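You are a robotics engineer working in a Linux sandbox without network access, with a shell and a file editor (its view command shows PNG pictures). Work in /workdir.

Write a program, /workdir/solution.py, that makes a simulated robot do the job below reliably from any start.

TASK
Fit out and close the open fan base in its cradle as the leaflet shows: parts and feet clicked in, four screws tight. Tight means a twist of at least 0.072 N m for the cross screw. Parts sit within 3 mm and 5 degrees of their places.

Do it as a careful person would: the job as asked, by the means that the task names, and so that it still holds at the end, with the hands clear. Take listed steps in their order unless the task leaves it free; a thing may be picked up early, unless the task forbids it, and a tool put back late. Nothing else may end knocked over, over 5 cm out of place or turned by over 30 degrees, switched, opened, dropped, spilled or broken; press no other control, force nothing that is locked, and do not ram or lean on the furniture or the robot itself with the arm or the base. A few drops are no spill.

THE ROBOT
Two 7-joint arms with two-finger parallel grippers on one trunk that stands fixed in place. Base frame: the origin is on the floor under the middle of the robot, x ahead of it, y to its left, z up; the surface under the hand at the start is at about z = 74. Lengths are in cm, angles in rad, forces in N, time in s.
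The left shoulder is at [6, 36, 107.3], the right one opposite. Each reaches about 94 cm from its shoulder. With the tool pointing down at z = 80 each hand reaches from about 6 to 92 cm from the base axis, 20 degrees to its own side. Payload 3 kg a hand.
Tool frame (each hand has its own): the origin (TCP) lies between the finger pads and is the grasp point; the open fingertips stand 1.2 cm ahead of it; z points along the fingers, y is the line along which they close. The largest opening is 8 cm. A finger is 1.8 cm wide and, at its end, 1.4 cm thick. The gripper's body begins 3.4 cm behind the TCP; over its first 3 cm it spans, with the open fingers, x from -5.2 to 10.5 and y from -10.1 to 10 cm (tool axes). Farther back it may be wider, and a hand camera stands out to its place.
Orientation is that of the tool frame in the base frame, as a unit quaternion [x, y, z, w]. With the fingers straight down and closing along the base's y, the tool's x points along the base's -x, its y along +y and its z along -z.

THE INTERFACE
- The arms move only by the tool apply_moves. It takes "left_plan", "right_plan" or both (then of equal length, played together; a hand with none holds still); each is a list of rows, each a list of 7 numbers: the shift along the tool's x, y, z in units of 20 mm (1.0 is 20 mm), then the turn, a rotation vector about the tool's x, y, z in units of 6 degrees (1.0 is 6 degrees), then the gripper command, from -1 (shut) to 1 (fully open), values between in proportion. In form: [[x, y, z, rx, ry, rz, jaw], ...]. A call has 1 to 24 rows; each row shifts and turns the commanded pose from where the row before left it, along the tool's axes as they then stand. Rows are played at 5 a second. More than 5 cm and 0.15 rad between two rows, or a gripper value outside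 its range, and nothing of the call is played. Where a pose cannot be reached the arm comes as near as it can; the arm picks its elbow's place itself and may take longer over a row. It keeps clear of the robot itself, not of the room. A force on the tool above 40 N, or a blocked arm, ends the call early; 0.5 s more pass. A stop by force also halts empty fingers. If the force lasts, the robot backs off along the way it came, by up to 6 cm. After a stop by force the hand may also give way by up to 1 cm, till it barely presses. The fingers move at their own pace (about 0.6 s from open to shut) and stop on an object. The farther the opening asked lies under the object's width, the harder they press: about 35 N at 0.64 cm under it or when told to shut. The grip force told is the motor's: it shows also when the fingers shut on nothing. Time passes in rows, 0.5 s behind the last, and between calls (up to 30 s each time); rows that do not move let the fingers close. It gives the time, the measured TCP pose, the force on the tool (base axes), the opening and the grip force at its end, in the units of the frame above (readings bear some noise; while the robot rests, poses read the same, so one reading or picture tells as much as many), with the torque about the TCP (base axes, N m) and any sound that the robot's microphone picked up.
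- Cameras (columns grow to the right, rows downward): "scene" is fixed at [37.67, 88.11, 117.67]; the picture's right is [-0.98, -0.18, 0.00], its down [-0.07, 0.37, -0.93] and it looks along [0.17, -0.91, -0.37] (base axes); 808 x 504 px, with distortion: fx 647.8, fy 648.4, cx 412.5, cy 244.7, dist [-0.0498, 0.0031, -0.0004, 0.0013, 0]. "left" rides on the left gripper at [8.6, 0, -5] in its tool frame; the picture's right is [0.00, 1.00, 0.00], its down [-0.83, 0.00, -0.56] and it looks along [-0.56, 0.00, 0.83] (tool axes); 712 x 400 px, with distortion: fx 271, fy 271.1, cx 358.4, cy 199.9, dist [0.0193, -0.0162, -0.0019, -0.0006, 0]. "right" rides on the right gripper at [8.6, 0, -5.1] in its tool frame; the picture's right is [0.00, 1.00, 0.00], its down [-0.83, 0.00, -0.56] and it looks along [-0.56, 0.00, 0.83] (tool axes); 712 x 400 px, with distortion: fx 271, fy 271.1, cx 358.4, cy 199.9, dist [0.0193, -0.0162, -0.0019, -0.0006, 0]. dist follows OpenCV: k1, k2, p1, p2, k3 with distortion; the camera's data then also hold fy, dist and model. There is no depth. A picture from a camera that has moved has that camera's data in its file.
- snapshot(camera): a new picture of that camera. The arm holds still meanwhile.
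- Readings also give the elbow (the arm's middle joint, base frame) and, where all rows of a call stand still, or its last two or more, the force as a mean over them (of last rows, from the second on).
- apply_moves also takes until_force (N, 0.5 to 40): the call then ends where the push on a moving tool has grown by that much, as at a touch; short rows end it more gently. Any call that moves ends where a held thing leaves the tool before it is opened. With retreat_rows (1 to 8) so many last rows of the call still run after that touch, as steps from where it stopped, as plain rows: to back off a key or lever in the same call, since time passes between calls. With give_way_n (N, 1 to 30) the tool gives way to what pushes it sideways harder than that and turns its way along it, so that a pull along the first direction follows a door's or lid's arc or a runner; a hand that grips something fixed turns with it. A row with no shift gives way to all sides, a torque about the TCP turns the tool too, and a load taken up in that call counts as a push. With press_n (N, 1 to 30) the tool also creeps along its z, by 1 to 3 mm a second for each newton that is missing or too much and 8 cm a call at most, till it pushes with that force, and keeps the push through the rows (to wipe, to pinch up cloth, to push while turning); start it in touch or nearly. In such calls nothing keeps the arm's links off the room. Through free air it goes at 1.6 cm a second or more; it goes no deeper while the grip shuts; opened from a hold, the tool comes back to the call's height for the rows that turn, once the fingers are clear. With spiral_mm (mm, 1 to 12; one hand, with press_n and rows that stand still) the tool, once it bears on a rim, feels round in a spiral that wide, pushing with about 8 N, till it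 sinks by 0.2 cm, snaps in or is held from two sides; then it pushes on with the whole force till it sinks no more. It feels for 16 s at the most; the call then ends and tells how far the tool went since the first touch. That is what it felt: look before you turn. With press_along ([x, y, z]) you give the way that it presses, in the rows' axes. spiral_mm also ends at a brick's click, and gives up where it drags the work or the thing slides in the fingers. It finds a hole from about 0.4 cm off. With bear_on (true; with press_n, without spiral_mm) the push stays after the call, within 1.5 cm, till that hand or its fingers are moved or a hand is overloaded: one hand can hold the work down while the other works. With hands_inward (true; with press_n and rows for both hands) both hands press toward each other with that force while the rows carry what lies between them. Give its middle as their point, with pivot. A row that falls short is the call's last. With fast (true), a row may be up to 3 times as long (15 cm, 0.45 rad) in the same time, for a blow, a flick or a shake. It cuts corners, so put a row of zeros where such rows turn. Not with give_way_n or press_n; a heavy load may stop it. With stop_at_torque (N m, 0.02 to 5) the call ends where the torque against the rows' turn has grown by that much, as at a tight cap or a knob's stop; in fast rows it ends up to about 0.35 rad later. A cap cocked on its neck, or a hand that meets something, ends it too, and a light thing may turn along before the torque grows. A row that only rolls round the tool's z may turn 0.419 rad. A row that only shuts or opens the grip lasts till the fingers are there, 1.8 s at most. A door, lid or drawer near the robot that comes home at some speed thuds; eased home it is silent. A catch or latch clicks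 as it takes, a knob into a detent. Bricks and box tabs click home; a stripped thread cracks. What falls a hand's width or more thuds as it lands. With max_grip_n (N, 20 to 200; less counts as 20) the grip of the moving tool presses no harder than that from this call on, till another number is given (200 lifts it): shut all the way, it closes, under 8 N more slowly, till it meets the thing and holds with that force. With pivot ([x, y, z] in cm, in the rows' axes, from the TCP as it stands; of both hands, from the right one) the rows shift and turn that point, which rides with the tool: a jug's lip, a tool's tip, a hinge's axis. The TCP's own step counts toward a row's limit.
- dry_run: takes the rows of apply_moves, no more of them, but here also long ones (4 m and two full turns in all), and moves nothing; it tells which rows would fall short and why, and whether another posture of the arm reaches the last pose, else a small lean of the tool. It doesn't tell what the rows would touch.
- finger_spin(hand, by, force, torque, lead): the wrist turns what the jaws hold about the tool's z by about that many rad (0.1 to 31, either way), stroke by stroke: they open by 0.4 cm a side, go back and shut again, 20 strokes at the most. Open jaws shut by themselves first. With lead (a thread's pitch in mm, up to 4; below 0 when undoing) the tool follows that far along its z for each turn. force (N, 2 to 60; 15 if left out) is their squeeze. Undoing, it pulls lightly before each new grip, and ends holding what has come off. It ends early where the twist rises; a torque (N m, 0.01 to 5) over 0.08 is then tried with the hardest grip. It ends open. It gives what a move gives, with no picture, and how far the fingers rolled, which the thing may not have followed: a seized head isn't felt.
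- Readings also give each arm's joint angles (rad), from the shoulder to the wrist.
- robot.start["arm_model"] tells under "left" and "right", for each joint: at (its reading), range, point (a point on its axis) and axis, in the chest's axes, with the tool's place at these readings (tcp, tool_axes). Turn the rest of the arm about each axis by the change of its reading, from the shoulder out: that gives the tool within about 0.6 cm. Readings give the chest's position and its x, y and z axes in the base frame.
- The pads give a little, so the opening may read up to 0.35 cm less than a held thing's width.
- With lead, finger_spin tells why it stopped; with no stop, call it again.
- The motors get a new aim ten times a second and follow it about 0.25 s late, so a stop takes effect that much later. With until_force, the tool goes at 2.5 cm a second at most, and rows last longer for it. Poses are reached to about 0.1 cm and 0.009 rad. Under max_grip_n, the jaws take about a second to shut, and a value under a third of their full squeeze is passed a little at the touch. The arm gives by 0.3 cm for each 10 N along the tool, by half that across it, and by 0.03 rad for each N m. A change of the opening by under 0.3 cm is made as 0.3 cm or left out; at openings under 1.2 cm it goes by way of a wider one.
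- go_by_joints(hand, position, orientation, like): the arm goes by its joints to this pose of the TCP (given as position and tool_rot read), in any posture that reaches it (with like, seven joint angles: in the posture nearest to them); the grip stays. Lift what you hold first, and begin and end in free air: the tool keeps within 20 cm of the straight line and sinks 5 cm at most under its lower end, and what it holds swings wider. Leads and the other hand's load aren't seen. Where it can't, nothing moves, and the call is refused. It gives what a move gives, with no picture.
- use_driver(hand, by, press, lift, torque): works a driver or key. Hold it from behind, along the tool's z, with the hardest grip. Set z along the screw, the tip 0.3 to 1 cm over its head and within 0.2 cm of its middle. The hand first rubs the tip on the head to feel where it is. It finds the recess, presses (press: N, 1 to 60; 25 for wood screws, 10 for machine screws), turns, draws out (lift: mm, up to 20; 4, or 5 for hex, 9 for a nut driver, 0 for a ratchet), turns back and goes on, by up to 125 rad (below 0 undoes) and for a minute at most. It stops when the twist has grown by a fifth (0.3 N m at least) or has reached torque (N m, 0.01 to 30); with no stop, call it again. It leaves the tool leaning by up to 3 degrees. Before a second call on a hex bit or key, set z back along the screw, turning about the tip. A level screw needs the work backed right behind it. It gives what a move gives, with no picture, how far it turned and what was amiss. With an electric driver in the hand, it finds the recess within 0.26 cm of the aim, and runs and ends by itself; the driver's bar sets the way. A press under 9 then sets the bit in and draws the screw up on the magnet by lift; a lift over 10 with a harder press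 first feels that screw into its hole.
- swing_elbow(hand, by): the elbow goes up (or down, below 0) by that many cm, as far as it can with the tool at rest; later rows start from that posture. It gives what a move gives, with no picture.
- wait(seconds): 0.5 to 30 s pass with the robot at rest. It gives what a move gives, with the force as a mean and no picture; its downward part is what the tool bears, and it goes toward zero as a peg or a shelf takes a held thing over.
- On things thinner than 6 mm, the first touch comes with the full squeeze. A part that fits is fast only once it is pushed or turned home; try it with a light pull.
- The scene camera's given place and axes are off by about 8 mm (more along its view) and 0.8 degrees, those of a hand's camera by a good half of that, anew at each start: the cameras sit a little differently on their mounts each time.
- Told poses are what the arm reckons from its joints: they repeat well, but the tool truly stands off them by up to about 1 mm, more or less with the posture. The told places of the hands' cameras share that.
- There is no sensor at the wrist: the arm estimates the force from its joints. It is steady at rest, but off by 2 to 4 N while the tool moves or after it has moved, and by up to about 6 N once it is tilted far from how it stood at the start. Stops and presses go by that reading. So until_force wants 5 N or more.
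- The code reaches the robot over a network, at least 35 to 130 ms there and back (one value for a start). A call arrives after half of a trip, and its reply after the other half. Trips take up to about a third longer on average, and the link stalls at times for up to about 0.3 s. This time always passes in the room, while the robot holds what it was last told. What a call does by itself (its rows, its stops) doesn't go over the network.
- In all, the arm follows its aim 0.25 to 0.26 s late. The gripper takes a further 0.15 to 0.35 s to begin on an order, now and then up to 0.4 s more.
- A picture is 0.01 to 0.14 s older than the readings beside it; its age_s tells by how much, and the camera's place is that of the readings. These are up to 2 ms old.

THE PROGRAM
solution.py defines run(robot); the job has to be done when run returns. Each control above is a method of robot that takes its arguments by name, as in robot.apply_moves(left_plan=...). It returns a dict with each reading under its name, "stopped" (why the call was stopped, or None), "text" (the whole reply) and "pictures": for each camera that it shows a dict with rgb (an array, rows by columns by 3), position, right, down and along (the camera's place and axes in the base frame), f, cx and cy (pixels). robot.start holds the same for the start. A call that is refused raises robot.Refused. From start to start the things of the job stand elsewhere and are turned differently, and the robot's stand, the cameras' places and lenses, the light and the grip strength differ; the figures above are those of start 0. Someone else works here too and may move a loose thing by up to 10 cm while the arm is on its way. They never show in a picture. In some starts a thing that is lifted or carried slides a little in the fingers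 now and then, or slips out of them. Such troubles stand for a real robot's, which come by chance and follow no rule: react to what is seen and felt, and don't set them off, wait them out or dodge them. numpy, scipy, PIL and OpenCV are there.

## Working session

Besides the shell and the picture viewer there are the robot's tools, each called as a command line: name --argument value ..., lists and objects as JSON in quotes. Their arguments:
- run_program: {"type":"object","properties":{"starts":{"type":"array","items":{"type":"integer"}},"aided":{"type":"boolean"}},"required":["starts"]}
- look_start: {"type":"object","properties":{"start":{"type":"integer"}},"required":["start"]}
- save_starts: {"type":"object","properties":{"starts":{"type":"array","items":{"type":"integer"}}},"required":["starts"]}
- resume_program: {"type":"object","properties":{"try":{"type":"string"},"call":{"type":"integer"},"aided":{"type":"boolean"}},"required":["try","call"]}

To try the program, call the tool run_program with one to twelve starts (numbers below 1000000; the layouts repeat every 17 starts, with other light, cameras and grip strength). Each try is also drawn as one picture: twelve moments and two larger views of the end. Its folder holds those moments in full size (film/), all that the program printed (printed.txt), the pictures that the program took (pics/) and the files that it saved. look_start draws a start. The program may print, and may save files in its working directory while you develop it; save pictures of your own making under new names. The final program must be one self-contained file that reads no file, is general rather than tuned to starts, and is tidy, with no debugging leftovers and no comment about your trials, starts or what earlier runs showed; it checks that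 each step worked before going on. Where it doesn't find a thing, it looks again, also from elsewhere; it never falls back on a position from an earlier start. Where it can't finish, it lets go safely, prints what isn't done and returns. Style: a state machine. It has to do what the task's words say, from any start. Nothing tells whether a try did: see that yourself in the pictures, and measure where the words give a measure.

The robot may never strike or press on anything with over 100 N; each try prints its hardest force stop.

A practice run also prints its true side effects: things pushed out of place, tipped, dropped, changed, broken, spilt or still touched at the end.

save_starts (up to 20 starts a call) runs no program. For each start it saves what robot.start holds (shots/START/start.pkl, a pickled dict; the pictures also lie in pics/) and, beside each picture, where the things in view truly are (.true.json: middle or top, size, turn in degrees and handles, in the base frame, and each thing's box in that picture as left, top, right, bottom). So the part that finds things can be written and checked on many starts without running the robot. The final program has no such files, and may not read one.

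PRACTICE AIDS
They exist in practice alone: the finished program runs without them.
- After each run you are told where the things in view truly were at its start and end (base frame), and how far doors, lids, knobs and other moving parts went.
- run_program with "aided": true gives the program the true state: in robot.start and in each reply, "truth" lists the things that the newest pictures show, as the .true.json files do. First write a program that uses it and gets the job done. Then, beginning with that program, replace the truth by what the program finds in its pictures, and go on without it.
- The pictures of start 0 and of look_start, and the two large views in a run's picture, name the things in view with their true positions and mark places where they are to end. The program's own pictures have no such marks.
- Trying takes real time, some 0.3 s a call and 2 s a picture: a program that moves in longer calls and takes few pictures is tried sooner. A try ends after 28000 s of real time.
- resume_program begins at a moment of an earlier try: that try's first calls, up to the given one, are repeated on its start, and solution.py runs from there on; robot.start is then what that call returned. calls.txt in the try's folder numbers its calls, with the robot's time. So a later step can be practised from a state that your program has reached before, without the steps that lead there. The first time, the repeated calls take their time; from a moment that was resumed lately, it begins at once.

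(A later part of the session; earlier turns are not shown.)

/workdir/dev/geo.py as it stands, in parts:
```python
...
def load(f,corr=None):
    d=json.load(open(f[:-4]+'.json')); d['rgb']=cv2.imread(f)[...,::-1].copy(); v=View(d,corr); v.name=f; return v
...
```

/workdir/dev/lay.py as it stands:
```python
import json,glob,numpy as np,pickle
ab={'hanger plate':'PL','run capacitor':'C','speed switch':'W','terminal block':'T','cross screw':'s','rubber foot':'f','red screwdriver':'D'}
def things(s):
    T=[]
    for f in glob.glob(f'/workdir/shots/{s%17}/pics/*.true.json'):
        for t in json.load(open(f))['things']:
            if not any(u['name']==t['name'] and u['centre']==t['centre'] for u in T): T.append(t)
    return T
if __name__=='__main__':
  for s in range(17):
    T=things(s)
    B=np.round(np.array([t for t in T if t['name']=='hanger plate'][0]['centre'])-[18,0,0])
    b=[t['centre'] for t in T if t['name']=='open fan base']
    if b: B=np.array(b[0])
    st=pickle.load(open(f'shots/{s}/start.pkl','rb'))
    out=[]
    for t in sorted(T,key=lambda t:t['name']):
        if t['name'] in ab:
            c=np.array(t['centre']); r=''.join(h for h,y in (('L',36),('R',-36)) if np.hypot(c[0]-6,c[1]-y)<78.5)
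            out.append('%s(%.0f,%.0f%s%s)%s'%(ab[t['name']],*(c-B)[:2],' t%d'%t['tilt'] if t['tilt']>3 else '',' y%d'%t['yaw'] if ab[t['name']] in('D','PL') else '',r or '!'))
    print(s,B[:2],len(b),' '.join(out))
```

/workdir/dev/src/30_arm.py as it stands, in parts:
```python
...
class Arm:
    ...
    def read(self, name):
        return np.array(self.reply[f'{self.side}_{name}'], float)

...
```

View /workdir/runs/054_start98/film.png

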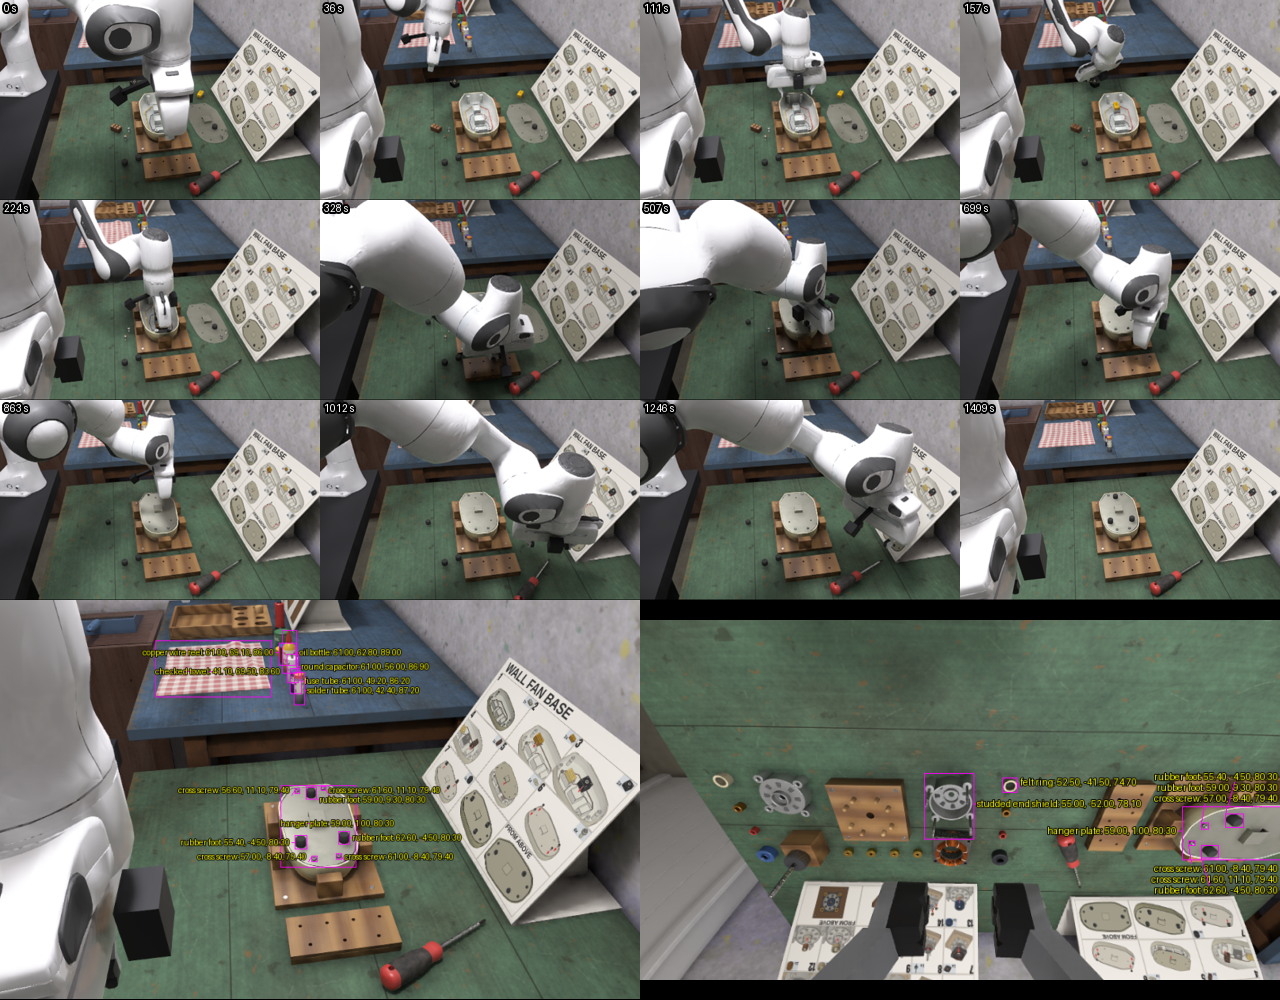

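View /workdir/runs/054_start102/film.png

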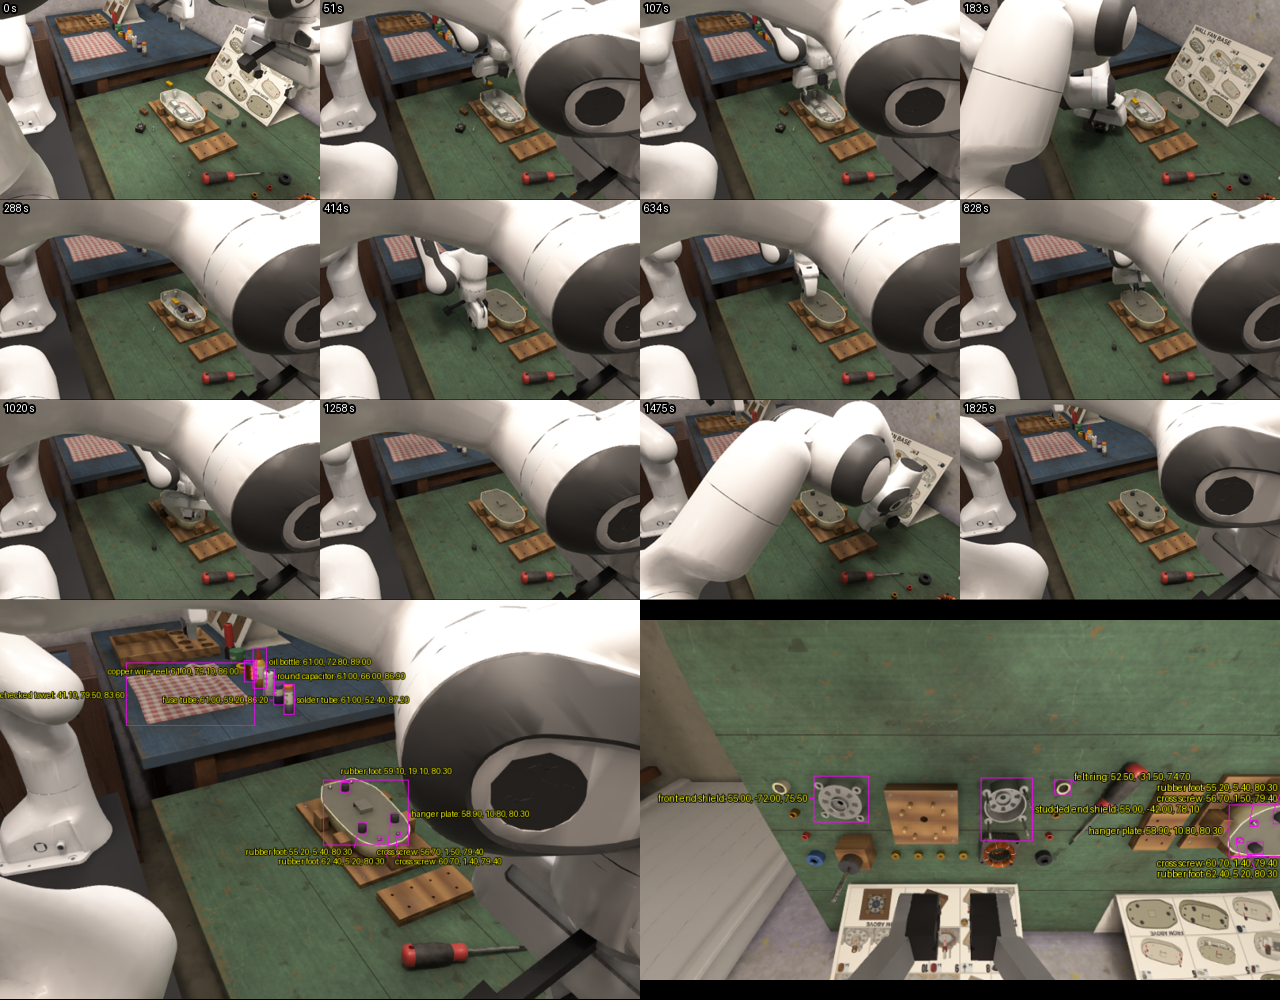

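```bash
cd /workdir && ls runs/054_start98 && cat dev/q.py && sed -n 1,80p dev/off.py && for s in 98 99 100 101 102 103; do echo == $s; ls runs/054_start$s/pics | grep -c png; cat runs/054_start$s/printed.txt; done
```

```text
calls.txt
film
film.png
pics
printed.txt
solution.py
# q.py RUN cols scale x0,y0,x1,y1 n...   (runs without recorder)
import cv2,numpy as np,glob,sys
run,cols,k=sys.argv[1],int(sys.argv[2]),float(sys.argv[3]); x0,y0,x1,y1=map(int,sys.argv[4].split(','))
ims=[]
for n in sys.argv[5:]:
    f=glob.glob(f'/workdir/runs/{run}/pics/{int(n):03d}_*.png')[0]
    i=cv2.resize(cv2.imread(f)[y0:y1,x0:x1],None,fx=k,fy=k,interpolation=cv2.INTER_CUBIC)
    cv2.putText(i,f.split('/')[-1][:-4],(3,14),0,.5,(0,0,255),1); ims.append(i)
ims+=[ims[0]*0]*(-len(ims)%cols)
cv2.imwrite('/tmp/a.png',np.vstack([np.hstack(ims[i:i+cols]) for i in range(0,len(ims),cols)]))
import glob,pickle,numpy as np,types,json,cv2,time,sys,os
for f in sorted(glob.glob('/workdir/dev/src/*.py')): exec(compile(open(f).read(),f,'exec'))
from lay import things
np.set_printoptions(precision=2,suppress=True,linewidth=200)
def save(f,img): cv2.imwrite(f,np.ascontiguousarray(np.clip(img,0,255).astype(np.uint8)[...,::-1]))
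def tile(ims,cols,f='/tmp/a.png'):
    h=max(i.shape[0] for i in ims); w=max(i.shape[1] for i in ims)
    out=np.zeros((h*-(-len(ims)//cols),w*cols,3),np.uint8)
    for k,i in enumerate(ims): out[k//cols*h:k//cols*h+i.shape[0],k%cols*w:k%cols*w+i.shape[1]]=np.clip(i,0,255)
    save(f,out)
def mount_of(m):
    p=Pose().moved(m[:3],m[3:]); return p if np.linalg.norm(p.p)>4 else CAMERA@p
def start_views(s):
    rb=types.SimpleNamespace(start=pickle.load(open(f'/workdir/shots/{s}/start.pkl','rb')))
    A={h:Arm(rb,h) for h in('left','right')}
    return A,[View(rb.start['pictures'][h],A[h]) for h in A]
def load_pic(f):
    d=json.load(open(f[:-4]+'.json')); d['rgb']=cv2.imread(f)[...,::-1]; return d
def load_run(d):
    """-> arms, views (each with .tag, .file)"""
    d=d if d.startswith('/') else glob.glob(f'/workdir/runs/{d}')[0]
    s=int(d.split('start')[-1])
    A,_=start_views(s%17)
    L=pickle.load(open(d+'/views.pkl','rb'))
    fs=[f for f in sorted(glob.glob(d+'/pics/*.png'),key=lambda f:int(os.path.basename(f).split('_')[0])) if not os.path.basename(f).startswith('000') and 'scene' not in f]
    V=[]
    for l,f in zip(L,fs):
        a=A[l['side']]; a.reply=l['reply']; a.skew=np.r_[l.get('skew',a.skew),0,0,0][:6]; v=View(load_pic(f),a); v.tag=l['tag']; v.file=f; v.log=l
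        a.mount=mount_of(l['mount']); V.append(v)
    return A,V
DATA={int(d.split('start')[-1]):d for d in glob.glob('/workdir/runs/02[01]_start*')}
def load_cal(s):
    A,V=load_run(DATA[s]); cal=pickle.load(open('/workdir/dev/cal.pkl','rb'))
    for h,a in A.items(): a.mount=mount_of(cal[s,h][0]); a.cradle=Pose(*cal[s,h][1:3]); a.base=Pose(*cal[s,h][3:5])
    return A,V
def crop(v,c,r=2.0,n=200,draw=(),col=((255,0,0),(0,255,255),(255,255,0),(255,0,255))):
    p=v.project(np.array(c,float)); R=r*v.scale(np.array(c,float)); k=n/(2*R)
    M=np.array([[k,0,n/2-k*p[0]],[0,k,n/2-k*p[1]]])
    im=np.clip(cv2.warpAffine(v.image,M,(n,n),flags=cv2.INTER_CUBIC),0,255).astype(np.uint8).copy()
    for P,cc in zip(draw,col*9):
        for q in (np.asarray(P).reshape(-1,2)-p)*k+n/2: cv2.circle(im,tuple(np.round(q*8).astype(int).tolist()),5,cc,-1,cv2.LINE_AA,3)
    return im
def label(im,t): cv2.putText(im,str(t),(2,12),0,.42,(255,255,255),1,cv2.LINE_AA); return im
def views_of(d):
    A,V=load_run(d); return A,{v.log['n']:v for v in V}
SH={s.name:s for s in STOCK}
def load_state(run,n):
    s=int(run.split('start')[-1]); rb=types.SimpleNamespace(start=pickle.load(open(f'/workdir/shots/{s%17}/start.pkl','rb')))
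    rb.Refused=KeyError; J=Job(rb); memo={}
    class U(pickle.Unpickler):
        def persistent_load(s,i):
            if i[0]=='t':
                t=memo.setdefault(i[1],Thing.__new__(Thing)); t.__dict__.update(i[2]); return t
            return SH[i[1]] if i[0]=='s' else J.arms[i[1]=='right'] if i[0]=='a' else Pose(i[1],np.array(i[2])) if i[0]=='p' else (Pick if i[0]=='k' else Move)(*i[1])
    d,A=U(open(f'/workdir/runs/{run}/state{n}.pkl','rb')).load(); J.__dict__.update(d)
    for a,x in zip(J.arms,A): a.__dict__.update(x)
    return J
def some_views(run,keep):
    """views whose log entry passes keep(l), with the mounts of the run's end"""
    d=f'/workdir/runs/{run}'; A,_=start_views(int(run.split('start')[-1])%17); L=pickle.load(open(d+'/views.pkl','rb'))
    fs=[f for f in sorted(glob.glob(d+'/pics/*.png'),key=lambda f:int(os.path.basename(f).split('_')[0])) if not os.path.basename(f).startswith('000') and 'scene' not in f]
    V={}
    for l in L: A[l['side']].mount=mount_of(l['mount'])
    for i,(l,f) in enumerate(zip(L,fs)):
        if keep(l) or i<2:
            a=A[l['side']]; a.reply=l['reply']; a.skew=np.r_[l.get('skew',a.skew),0,0,0][:6]; v=View(load_pic(f),a); v.log=l; v.n=l['n']
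            if keep(l): V[l['n']]=v
    return V
def load_of(v): n,p,R=v.log['load']; return Thing(SH[n],Pose(p,R))
def drawn(v,things,k=1):
    im=np.clip(v.image,0,255).astype(np.uint8).copy()
    for t,c in zip(things,((255,255,0),(0,255,255),(255,0,255))):
        for q in v.project(t.shape.outline(v,t.pose)[0]): cv2.circle(im,tuple(np.round(q*8).astype(int).tolist()),7,c,-1,cv2.LINE_AA,3)
    return im
def state_before(run,n): return load_state(run,max(k for k in (int(os.path.basename(f)[5:-4]) for f in glob.glob(f'/workdir/runs/{run}/state*.pkl')) if k<=n))
def bare_run(run):
    """run without recorder: -> arms, get(n,width), cradle (right arm's); calibrates from the first tour"""
    s=int(run.split('start')[-1]); A,_=start_views(s if os.path.exists(f'/workdir/shots/{s}') else s%17)
    fs={int(os.path.basename(f).split('_')[0]):f for f in glob.glob(f'/workdir/runs/{run}/pics/*.png') if 'scene' not in f}; del fs[0]
    def get(n,width=8.0):
== 98
160
tighten: the screwdriver slipped from the fingers
Screw 1 is tight at 0.21 N m.
Screw 2 is tight at 0.24 N m.
Screw 3 is tight at 0.21 N m.
Screw 4 is tight at 0.23 N m.
Done: parts, plate and feet are in and the screws are tight.
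== 99
132
Screw 1 is tight at 0.22 N m.
Screw 2 is tight at 0.23 N m.
Screw 3 is tight at 0.25 N m.
Screw 4 is tight at 0.23 N m.
Done: parts, plate and feet are in and the screws are tight.
== 100
245
make_room: the screw is not where it was
search: not found: screw
make_room: the screw has moved
make_room: the screw is not where it was
Screw 1 is tight at 0.20 N m.
Screw 2 is tight at 0.25 N m.
Screw 3 is tight at 0.28 N m.
Screw 4 is tight at 0.23 N m.
Done: parts, plate and feet are in and the screws are tight.
== 101
126
Screw 1 is tight at 0.21 N m.
Screw 2 is tight at 0.24 N m.
Screw 3 is tight at 0.20 N m.
Screw 4 is tight at 0.21 N m.
Done: parts, plate and feet are in and the screws are tight.
== 102
184
Screw 1 is tight at 0.26 N m.
Screw 2 is tight at 0.23 N m.
Screw 3 is tight at 0.28 N m.
Screw 4 is tight at 0.21 N m.
fit_foot: the foot slipped from the fingers
fit_foot: the foot slipped from the fingers
Done: parts, plate and feet are in and the screws are tight.
== 103
146
Screw 1 is tight at 0.21 N m.
Screw 2 is tight at 0.24 N m.
Screw 3 is tight at 0.21 N m.
Screw 4 is tight at 0.23 N m.
Done: parts, plate and feet are in and the screws are tight.
```

```bash
cd /workdir && sed -n 80,120p dev/off.py; ls runs/054_start98/pics | head -8; cat runs/054_start98/pics/010_*.json; echo; head -30 runs/054_start98/calls.txt | cut -c1-220; grep -c click runs/054_start98/calls.txt; ls runs/054_start98/film
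```

```text
    def get(n,width=8.0):
        a=A['left' if 'left' in fs[n] else 'right']; v=View(load_pic(fs[n]),a); v.width=width; v.n=n; v.reading=v.tool.p; return v
    ns=sorted(fs); c=find_cradle([get(n) for n in ns[:2]])[0]
    for own in (ns[2:8],ns[8:14]):
        V=[get(n) for n in own]; c,b,g=calibrate(V[0].arm,V,c); V[0].arm.cradle=c
    return A,get,ns
000_left.json
000_left.png
000_right.json
000_right.png
000_scene.json
000_scene.png
001_left.json
001_left.png
{"position": [46.56, -4.4, 96.01], "right": [0.0225, 0.9998, -0.001], "down": [0.8263, -0.018, 0.563], "along": [0.5628, -0.0135, -0.8265], "f": 271.0, "cx": 358.4, "cy": 199.9, "fy": 271.1, "dist": [0.0193, -0.0162, -0.0019, -0.0006, 0], "model": "radial", "age_s": 0.028}
1 0.1 s snapshot
2 0.1 s snapshot
3 1.3 s swing_elbow
4 3.9 s apply_moves
5 4.8 s swing_elbow
6 6.7 s apply_moves
7 6.8 s snapshot
8 8.8 s apply_moves
9 8.8 s snapshot
10 12.0 s apply_moves
11 12.0 s snapshot
12 17.2 s apply_moves
13 17.3 s snapshot
14 21.6 s apply_moves
15 21.7 s snapshot
16 23.5 s apply_moves
17 23.5 s snapshot
18 24.9 s swing_elbow
19 30.3 s apply_moves
20 32.3 s apply_moves
21 33.1 s swing_elbow
22 36.3 s apply_moves
23 36.3 s snapshot
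24 38.3 s apply_moves
25 38.3 s snapshot
26 40.9 s apply_moves
27 41.0 s snapshot
28 46.0 s apply_moves
29 46.0 s snapshot
30 50.4 s apply_moves
0
00_0s.png
01_36s.png
02_111s.png
03_157s.png
04_224s.png
05_328s.png
06_507s.png
07_699s.png
08_863s.png
09_1012s.png
10_1246s.png
11_1409s.png
```

```bash
cd /workdir && cat > dev/verify.py <<'EOF'
# top-down crops of the base: last open view, last closed views
import cv2,json,glob,os,sys,numpy as np
YB={92:None}
def proj(d,P):
    q=(P-np.array(d['position']))@np.array([d['right'],d['down'],d['along']]).T
    x,y=q[...,0]/q[...,2],q[...,1]/q[...,2]; k1,k2,p1,p2,k3=d['dist']; r=x*x+y*y
    s=1+k1*r+k2*r*r
    u=x*s+2*p1*x*y+p2*(r+2*x*x); v=y*s+p1*(r+2*y*y)+2*p2*x*y
    ok=(q[...,2]>1)&(r<2.6)
    return np.where(ok,u*d['f']+d['cx'],-9).astype('f4'),np.where(ok,v*d['fy']+d['cy'],-9).astype('f4')
def top(f,yb,z,k=16):
    d=json.load(open(f[:-4]+'.json')); Y,X=np.meshgrid(np.arange(-13,13,1/k)+yb,np.arange(-6.5,6.5,1/k)+59)
    u,v=proj(d,np.dstack([X,Y,X*0+z])); im=cv2.imread(f)
    return cv2.remap(im,u,v,cv2.INTER_CUBIC),((u>0)&(v>0)&(u<im.shape[1])&(v<im.shape[0]*.72))[48:-48,32:-32].mean(),d
rows=[]
for a in sys.argv[1:]:
    run,yb=a.split(':'); yb=float(yb)
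    fs=sorted((f for f in glob.glob(f'runs/{run}/pics/*.png') if 'scene' not in f),key=lambda f:int(os.path.basename(f).split('_')[0]))
    opn=cl=None
    for f in fs:
        im,cov,d=top(f,yb,78.6)
        if cov<.9 or np.hypot(d['position'][0]-59,d['position'][1]-yb)>d['position'][2]-78: continue
        h=cv2.cvtColor(im,cv2.COLOR_BGR2HSV)[80:128,270:315]
        yel=((h[...,0]>15)&(h[...,0]<35)&(h[...,1]>130)).mean()
        if yel>.3: opn=f
        elif opn: cl=f
    r=[]
    for f,z in((opn,78.6),(cl,80.2)):
        im=top(f,yb,z)[0]; cv2.putText(im,run[4:]+' '+os.path.basename(f)[:-4],(3,14),0,.5,(0,0,255),1); r.append(im)
    rows.append(np.vstack(r)); print(run,opn,cl,len(fs))
rows+=[rows[0]*0]*(-len(rows)%3)
cv2.imwrite('/tmp/a.png',np.vstack([np.hstack(rows[i:i+3]) for i in range(0,len(rows),3)]))
EOF
ulimit -v 3000000; timeout 550 python dev/verify.py 054_start98:1 054_start99:1 054_start100:-4 054_start101:1 054_start102:11 054_start103:-9
```

```text
Traceback (most recent call last):
  File "/workdir/dev/verify.py", line 29, in <module>
    im=top(f,yb,z)[0]; cv2.putText(im,run[4:]+' '+os.path.basename(f)[:-4],(3,14),0,.5,(0,0,255),1); r.append(im)
       ~~~^^^^^^^^
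  File "/workdir/dev/verify.py", line 12, in top
    d=json.load(open(f[:-4]+'.json')); Y,X=np.meshgrid(np.arange(-13,13,1/k)+yb,np.arange(-6.5,6.5,1/k)+59)
                     ~^^^^^
TypeError: 'NoneType' object is not subscriptable
```

View /tmp/a.png

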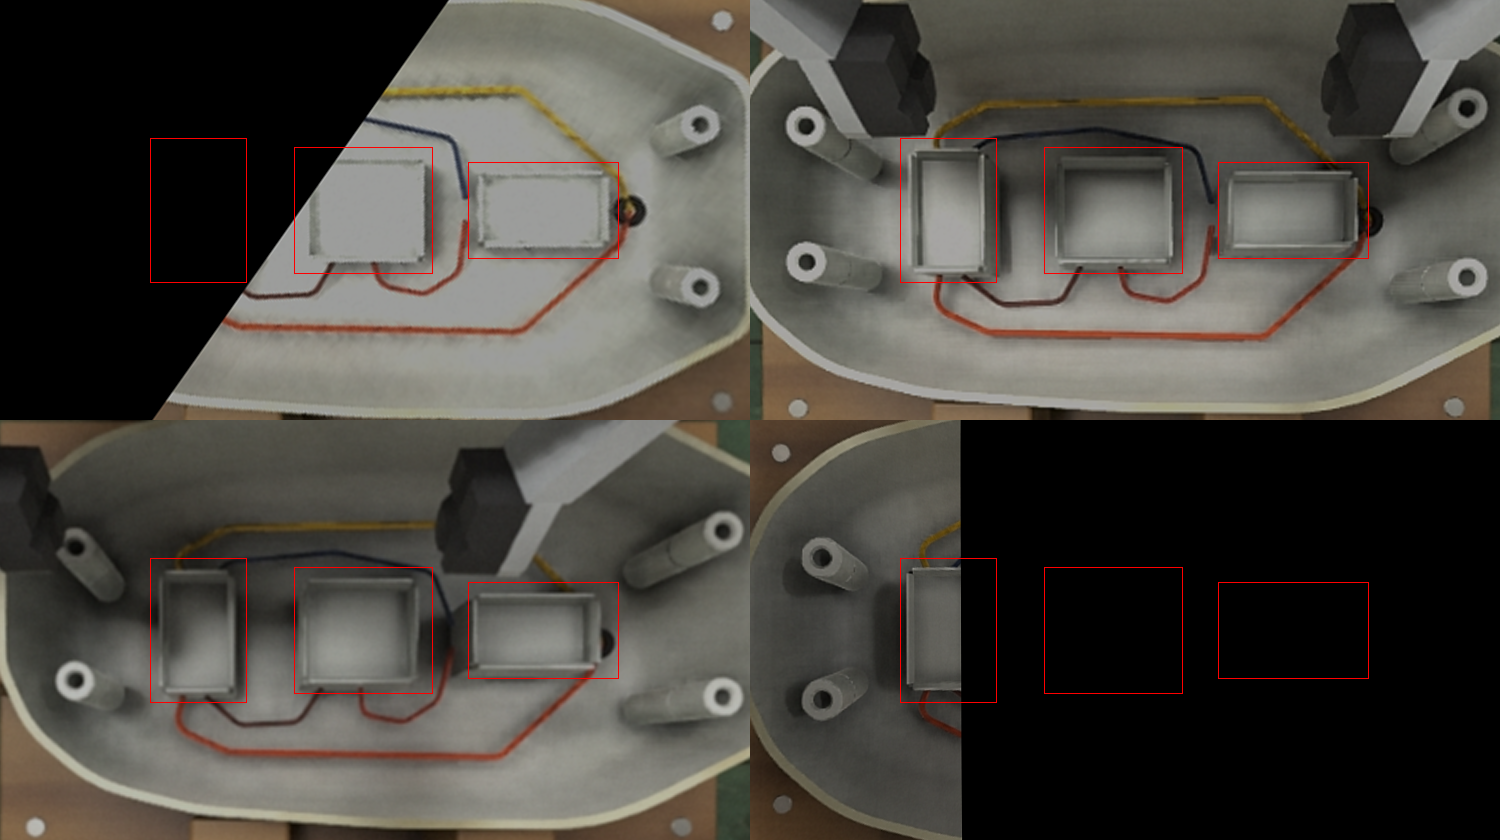

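```bash
cd /workdir && rm -f /tmp/a.png && python - <<'EOF'
import re
s=open('dev/verify.py').read()
s=s.replace("(v<im.shape[0]*.72)","(v<im.shape[0])")
s=s.replace("if cov<.9 or np.hypot(d['position'][0]-59,d['position'][1]-yb)>d['position'][2]-78: continue","if cov<.85 or np.hypot(d['position'][0]-59,d['position'][1]-yb)>1.3*(d['position'][2]-78): continue")
s=s.replace("(h[...,1]>130)).mean()","(h[...,1]>110)).mean()").replace("yel>.3","yel>.2")
s=s.replace("        im=top(f,yb,z)[0];","        f=f or fs[0]\n        im=top(f,yb,z)[0];")
open('dev/verify.py','w').write(s)
EOF
ulimit -v 3000000; timeout 550 python dev/verify.py 054_start98:1 054_start99:1 054_start100:-4 054_start101:1 054_start102:11 054_start103:-9
```

```text
054_start98 None None 159
054_start99 runs/054_start99/pics/235_right.png runs/054_start99/pics/832_right.png 131
054_start100 runs/054_start100/pics/517_right.png runs/054_start100/pics/1093_right.png 244
054_start101 runs/054_start101/pics/168_right.png runs/054_start101/pics/836_right.png 125
054_start102 runs/054_start102/pics/169_left.png runs/054_start102/pics/1072_left.png 183
054_start103 runs/054_start103/pics/262_right.png runs/054_start103/pics/924_left.png 145
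```

View /tmp/a.png

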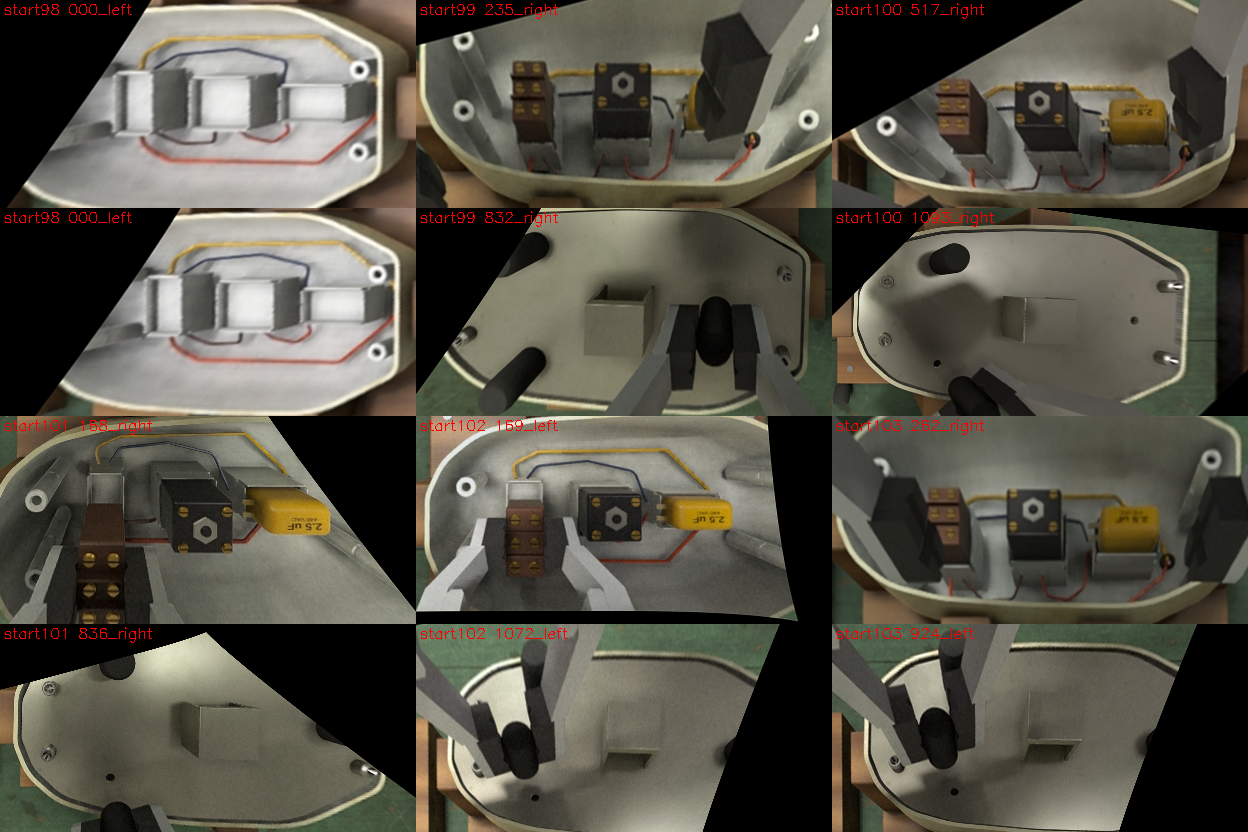

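```bash
cd /workdir && cat > dev/verify2.py <<'EOF'
import sys; A=sys.argv[1:]; sys.argv=sys.argv[:1]
exec(open('dev/verify.py').read().split('rows=[]')[0])
ims=[]
for a in A:
    run,yb,n0,n1,z,m=a.split(':'); yb=float(yb); r=[]
    num=lambda f:int(os.path.basename(f).split('_')[0])
    for f in sorted((f for f in glob.glob(f'runs/{run}/pics/*.png') if 'scene' not in f and int(n0)<=num(f)<=int(n1)),key=num):
        im,cov,d=top(f,yb,float(z),12)
        if cov<.45 or np.hypot(d['position'][0]-59,d['position'][1]-yb)>1.5*(d['position'][2]-78): continue
        cv2.putText(im,run[4:]+' '+os.path.basename(f)[:-4],(3,14),0,.5,(0,0,255),1); r.append(im)
    print(run,len(r)); ims+=r[-int(m):]
ims+=[ims[0]*0]*(-len(ims)%4)
cv2.imwrite('/tmp/a.png',np.vstack([np.hstack(ims[i:i+4]) for i in range(0,len(ims),4)]))
EOF
rm /tmp/a.png; python dev/verify2.py 054_start98:1:150:290:78.6:8 054_start101:1:168:260:78.6:8 054_start102:11:169:300:78.6:8
```

```text
054_start98 6
054_start101 5
054_start102 10
```

View /tmp/a.png

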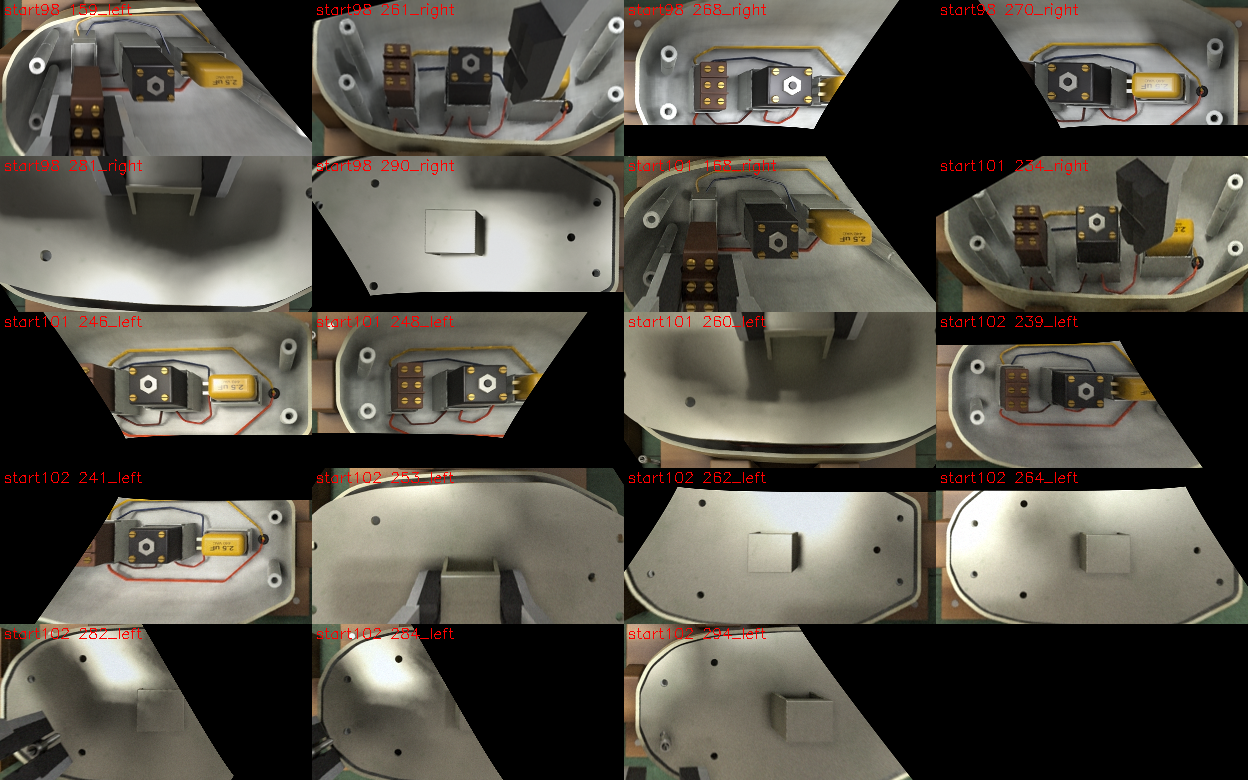

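```bash
cd /workdir && rm /tmp/a.png; python dev/verify2.py 054_start102:11:800:1100:80.3:12 && cp /tmp/a.png /tmp/b.png
for s in 92 93 94 95 96 97; do python - <<EOF
import json,glob
s=$s
for f in glob.glob(f'shots/{s%17}/pics/*.true.json'):
    d=json.load(open(f)); d=d if isinstance(d,list) else d.get('things',d)
    for t in d:
        if 'fan base' in str(t.get('name','')) or 'solder' in str(t.get('name','')): print(s,t['name'],t.get('middle'))
EOF
done | sort -u
```

```text
054_start102 12
92 solder tube None
93 open fan base None
93 solder tube None
94 solder tube None
95 open fan base None
95 solder tube None
96 open fan base None
96 solder tube None
97 solder tube None
```

View /tmp/b.png

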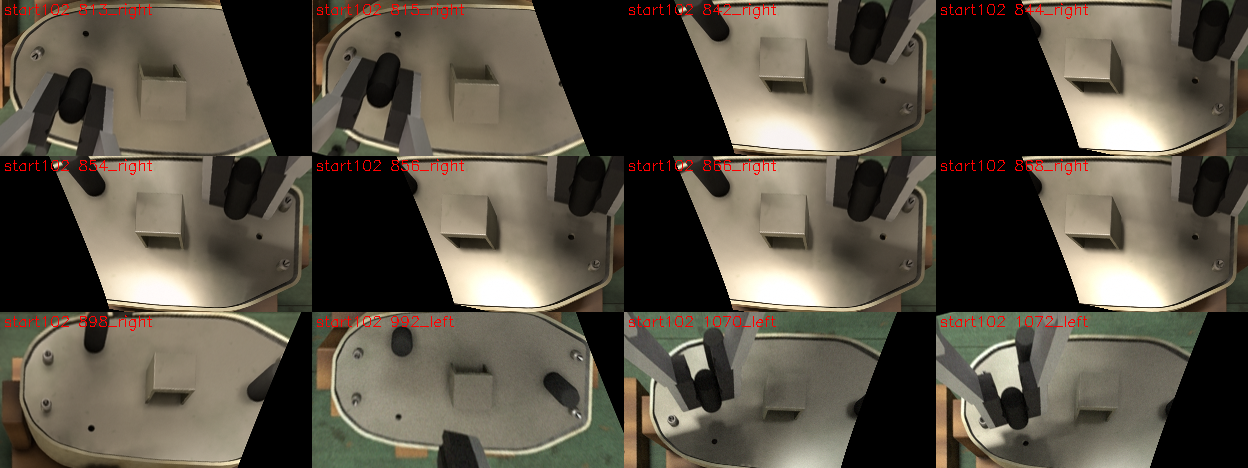

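```bash
cd /workdir && rm /tmp/a.png; cat > dev/verify3.py <<'EOF'
import sys; A=sys.argv[1:]; sys.argv=sys.argv[:1]
exec(open('dev/verify.py').read().split('rows=[]')[0])
ims=[]; num=lambda f:int(os.path.basename(f).split('_')[0])
for run in A:
    s=int(run.split('start')[-1])
    T=[t for f in glob.glob(f'shots/{s%17}/pics/*.true.json') for d in [json.load(open(f))] for t in (d if isinstance(d,list) else d['things']) if 'solder' in t['name']]
    p=[v for v in T[0].values() if isinstance(v,list) and len(v)==3][0]; yb=p[1]-41.4
    r=[]
    for f in sorted((f for f in glob.glob(f'runs/{run}/pics/*.png') if 'scene' not in f),key=num):
        im,cov,d=top(f,yb,78.6,12)
        if cov<.45 or np.hypot(d['position'][0]-59,d['position'][1]-yb)>1.5*(d['position'][2]-78): continue
        h=cv2.cvtColor(im,cv2.COLOR_BGR2HSV)[60:96,190:240]
        if ((h[...,0]>15)&(h[...,0]<35)&(h[...,1]>120)&(h[...,2]>60)).mean()<.05: continue
        cv2.putText(im,run[4:]+' '+os.path.basename(f)[:-4],(3,14),0,.5,(0,0,255),1); r.append(im)
    print(run,yb,len(r)); ims+=r[-2:]
ims+=[ims[0]*0]*(-len(ims)%4)
cv2.imwrite('/tmp/a.png',np.vstack([np.hstack(ims[i:i+4]) for i in range(0,len(ims),4)]))
EOF
python dev/verify3.py 053_start9{2,3,4,5,6,7}; grep -n "slipped from the fingers" solution.py; grep -n "use_driver\|finger_spin" runs/054_start98/calls.txt | head -40
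```

```text
053_start92 1.0 10
053_start93 -4.0 8
053_start94 -4.0 1
053_start95 1.0 8
053_start96 11.0 7
053_start97 -4.0 9
1032:                raise Slip(f'the {self.load.shape.name} slipped from the fingers')
```

View /tmp/a.png

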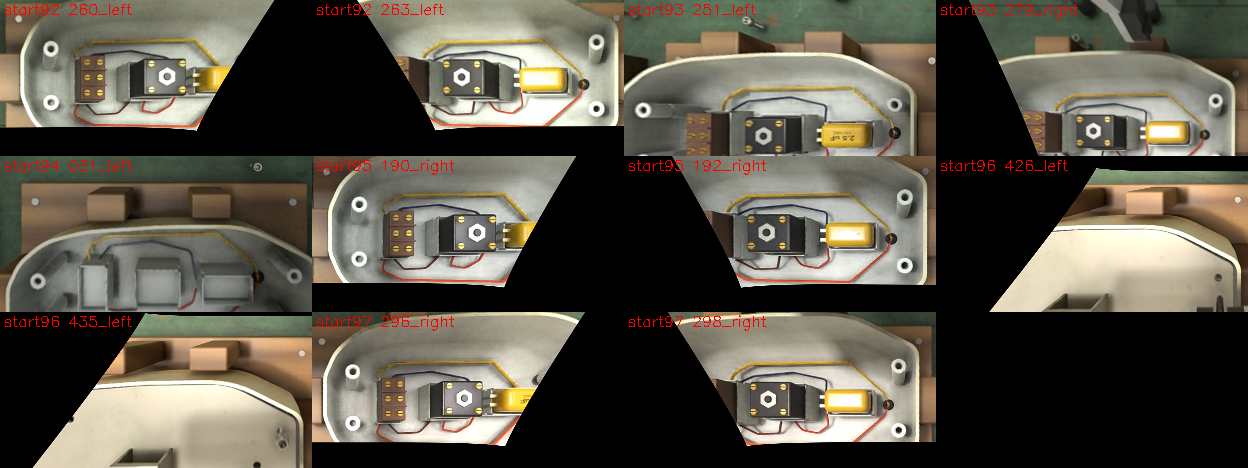

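```bash
cd /workdir && rm /tmp/a.png; python dev/verify2.py 053_start94:-4:170:330:78.6:12 053_start96:11:170:330:78.6:12 && cp /tmp/a.png /tmp/b.png; awk '$2>940 && $2<1200 && /snapshot/' runs/054_start98/calls.txt | tr '\n' ';'; echo; ls runs/054_start98/pics/*.png | xargs -n1 basename | sort -n | tail -62 | tr '\n' ' '
```

```text
053_start94 3
053_start96 8
566 972.7 s snapshot;568 975.3 s snapshot;570 977.7 s snapshot;572 982.0 s snapshot;584 1000.0 s snapshot;586 1002.0 s snapshot;588 1004.3 s snapshot;590 1008.2 s snapshot;592 1010.0 s snapshot;594 1012.2 s snapshot;596 1016.3 s snapshot;598 1018.1 s snapshot;600 1020.3 s snapshot;602 1023.4 s snapshot;604 1025.3 s snapshot;606 1027.5 s snapshot;608 1036.4 s snapshot;621 1057.9 s snapshot;623 1060.5 s snapshot;625 1063.5 s snapshot;627 1066.6 s snapshot;629 1068.4 s snapshot;631 1070.7 s snapshot;633 1075.2 s snapshot;643 1091.2 s snapshot;651 1108.8 s snapshot;653 1113.9 s snapshot;667 1130.5 s snapshot;694 1161.8 s snapshot;716 1186.5 s snapshot;
543_right.png 545_right.png 557_right.png 559_right.png 565_right.png 618_right.png 620_right.png 622_right.png 624_right.png 636_right.png 638_right.png 640_right.png 642_right.png 644_right.png 647_right.png 649_right.png 651_right.png 653_right.png 655_right.png 657_right.png 659_right.png 661_right.png 674_right.png 676_right.png 678_right.png 681_right.png 683_right.png 685_right.png 687_right.png 697_right.png 705_right.png 707_right.png 722_right.png 749_right.png 772_right.png 791_right.png 799_right.png 808_right.png 810_right.png 812_right.png 814_right.png 816_right.png 818_right.png 820_right.png 831_right.png 833_right.png 844_right.png 846_right.png 848_right.png 850_right.png 862_right.png 864_right.png 875_right.png 877_right.png 879_right.png 881_right.png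 892_right.png 894_right.png 901_right.png 903_right.png 914_right.png 916_right.png 
```

View /tmp/b.png

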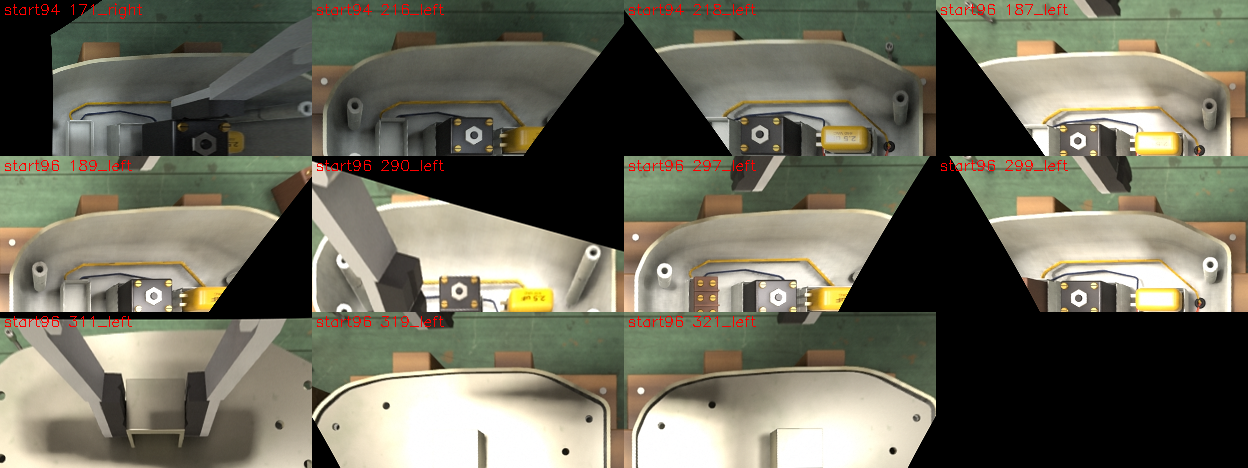

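```bash
cd /workdir && rm /tmp/a.png /tmp/b.png; sed -i "s/+59)/+XB)/; s/\[0\]-59/[0]-XB/; s/^YB=.*/XB=float(os.environ.get('XB',59))/" dev/verify.py dev/verify2.py; XB=64 python dev/verify2.py 053_start94:-4:219:400:78.6:12 && cp /tmp/a.png /tmp/b.png; python dev/q.py 054_start98 3 0.6 0,0,712,400 624 636 638 647 659 661 674 697 707 791 799 808; sed -n 572,584p runs/054_start98/calls.txt
```

```text
053_start94 6
572 982.0 s snapshot
573 983.0 s apply_moves
574 984.5 s apply_moves
575 985.2 s apply_moves
576 986.0 s apply_moves
577 989.9 s apply_moves
578 991.6 s apply_moves
579 992.8 s apply_moves
580 994.8 s apply_moves
581 996.2 s apply_moves
582 996.9 s apply_moves
583 999.9 s apply_moves
584 1000.0 s snapshot
```

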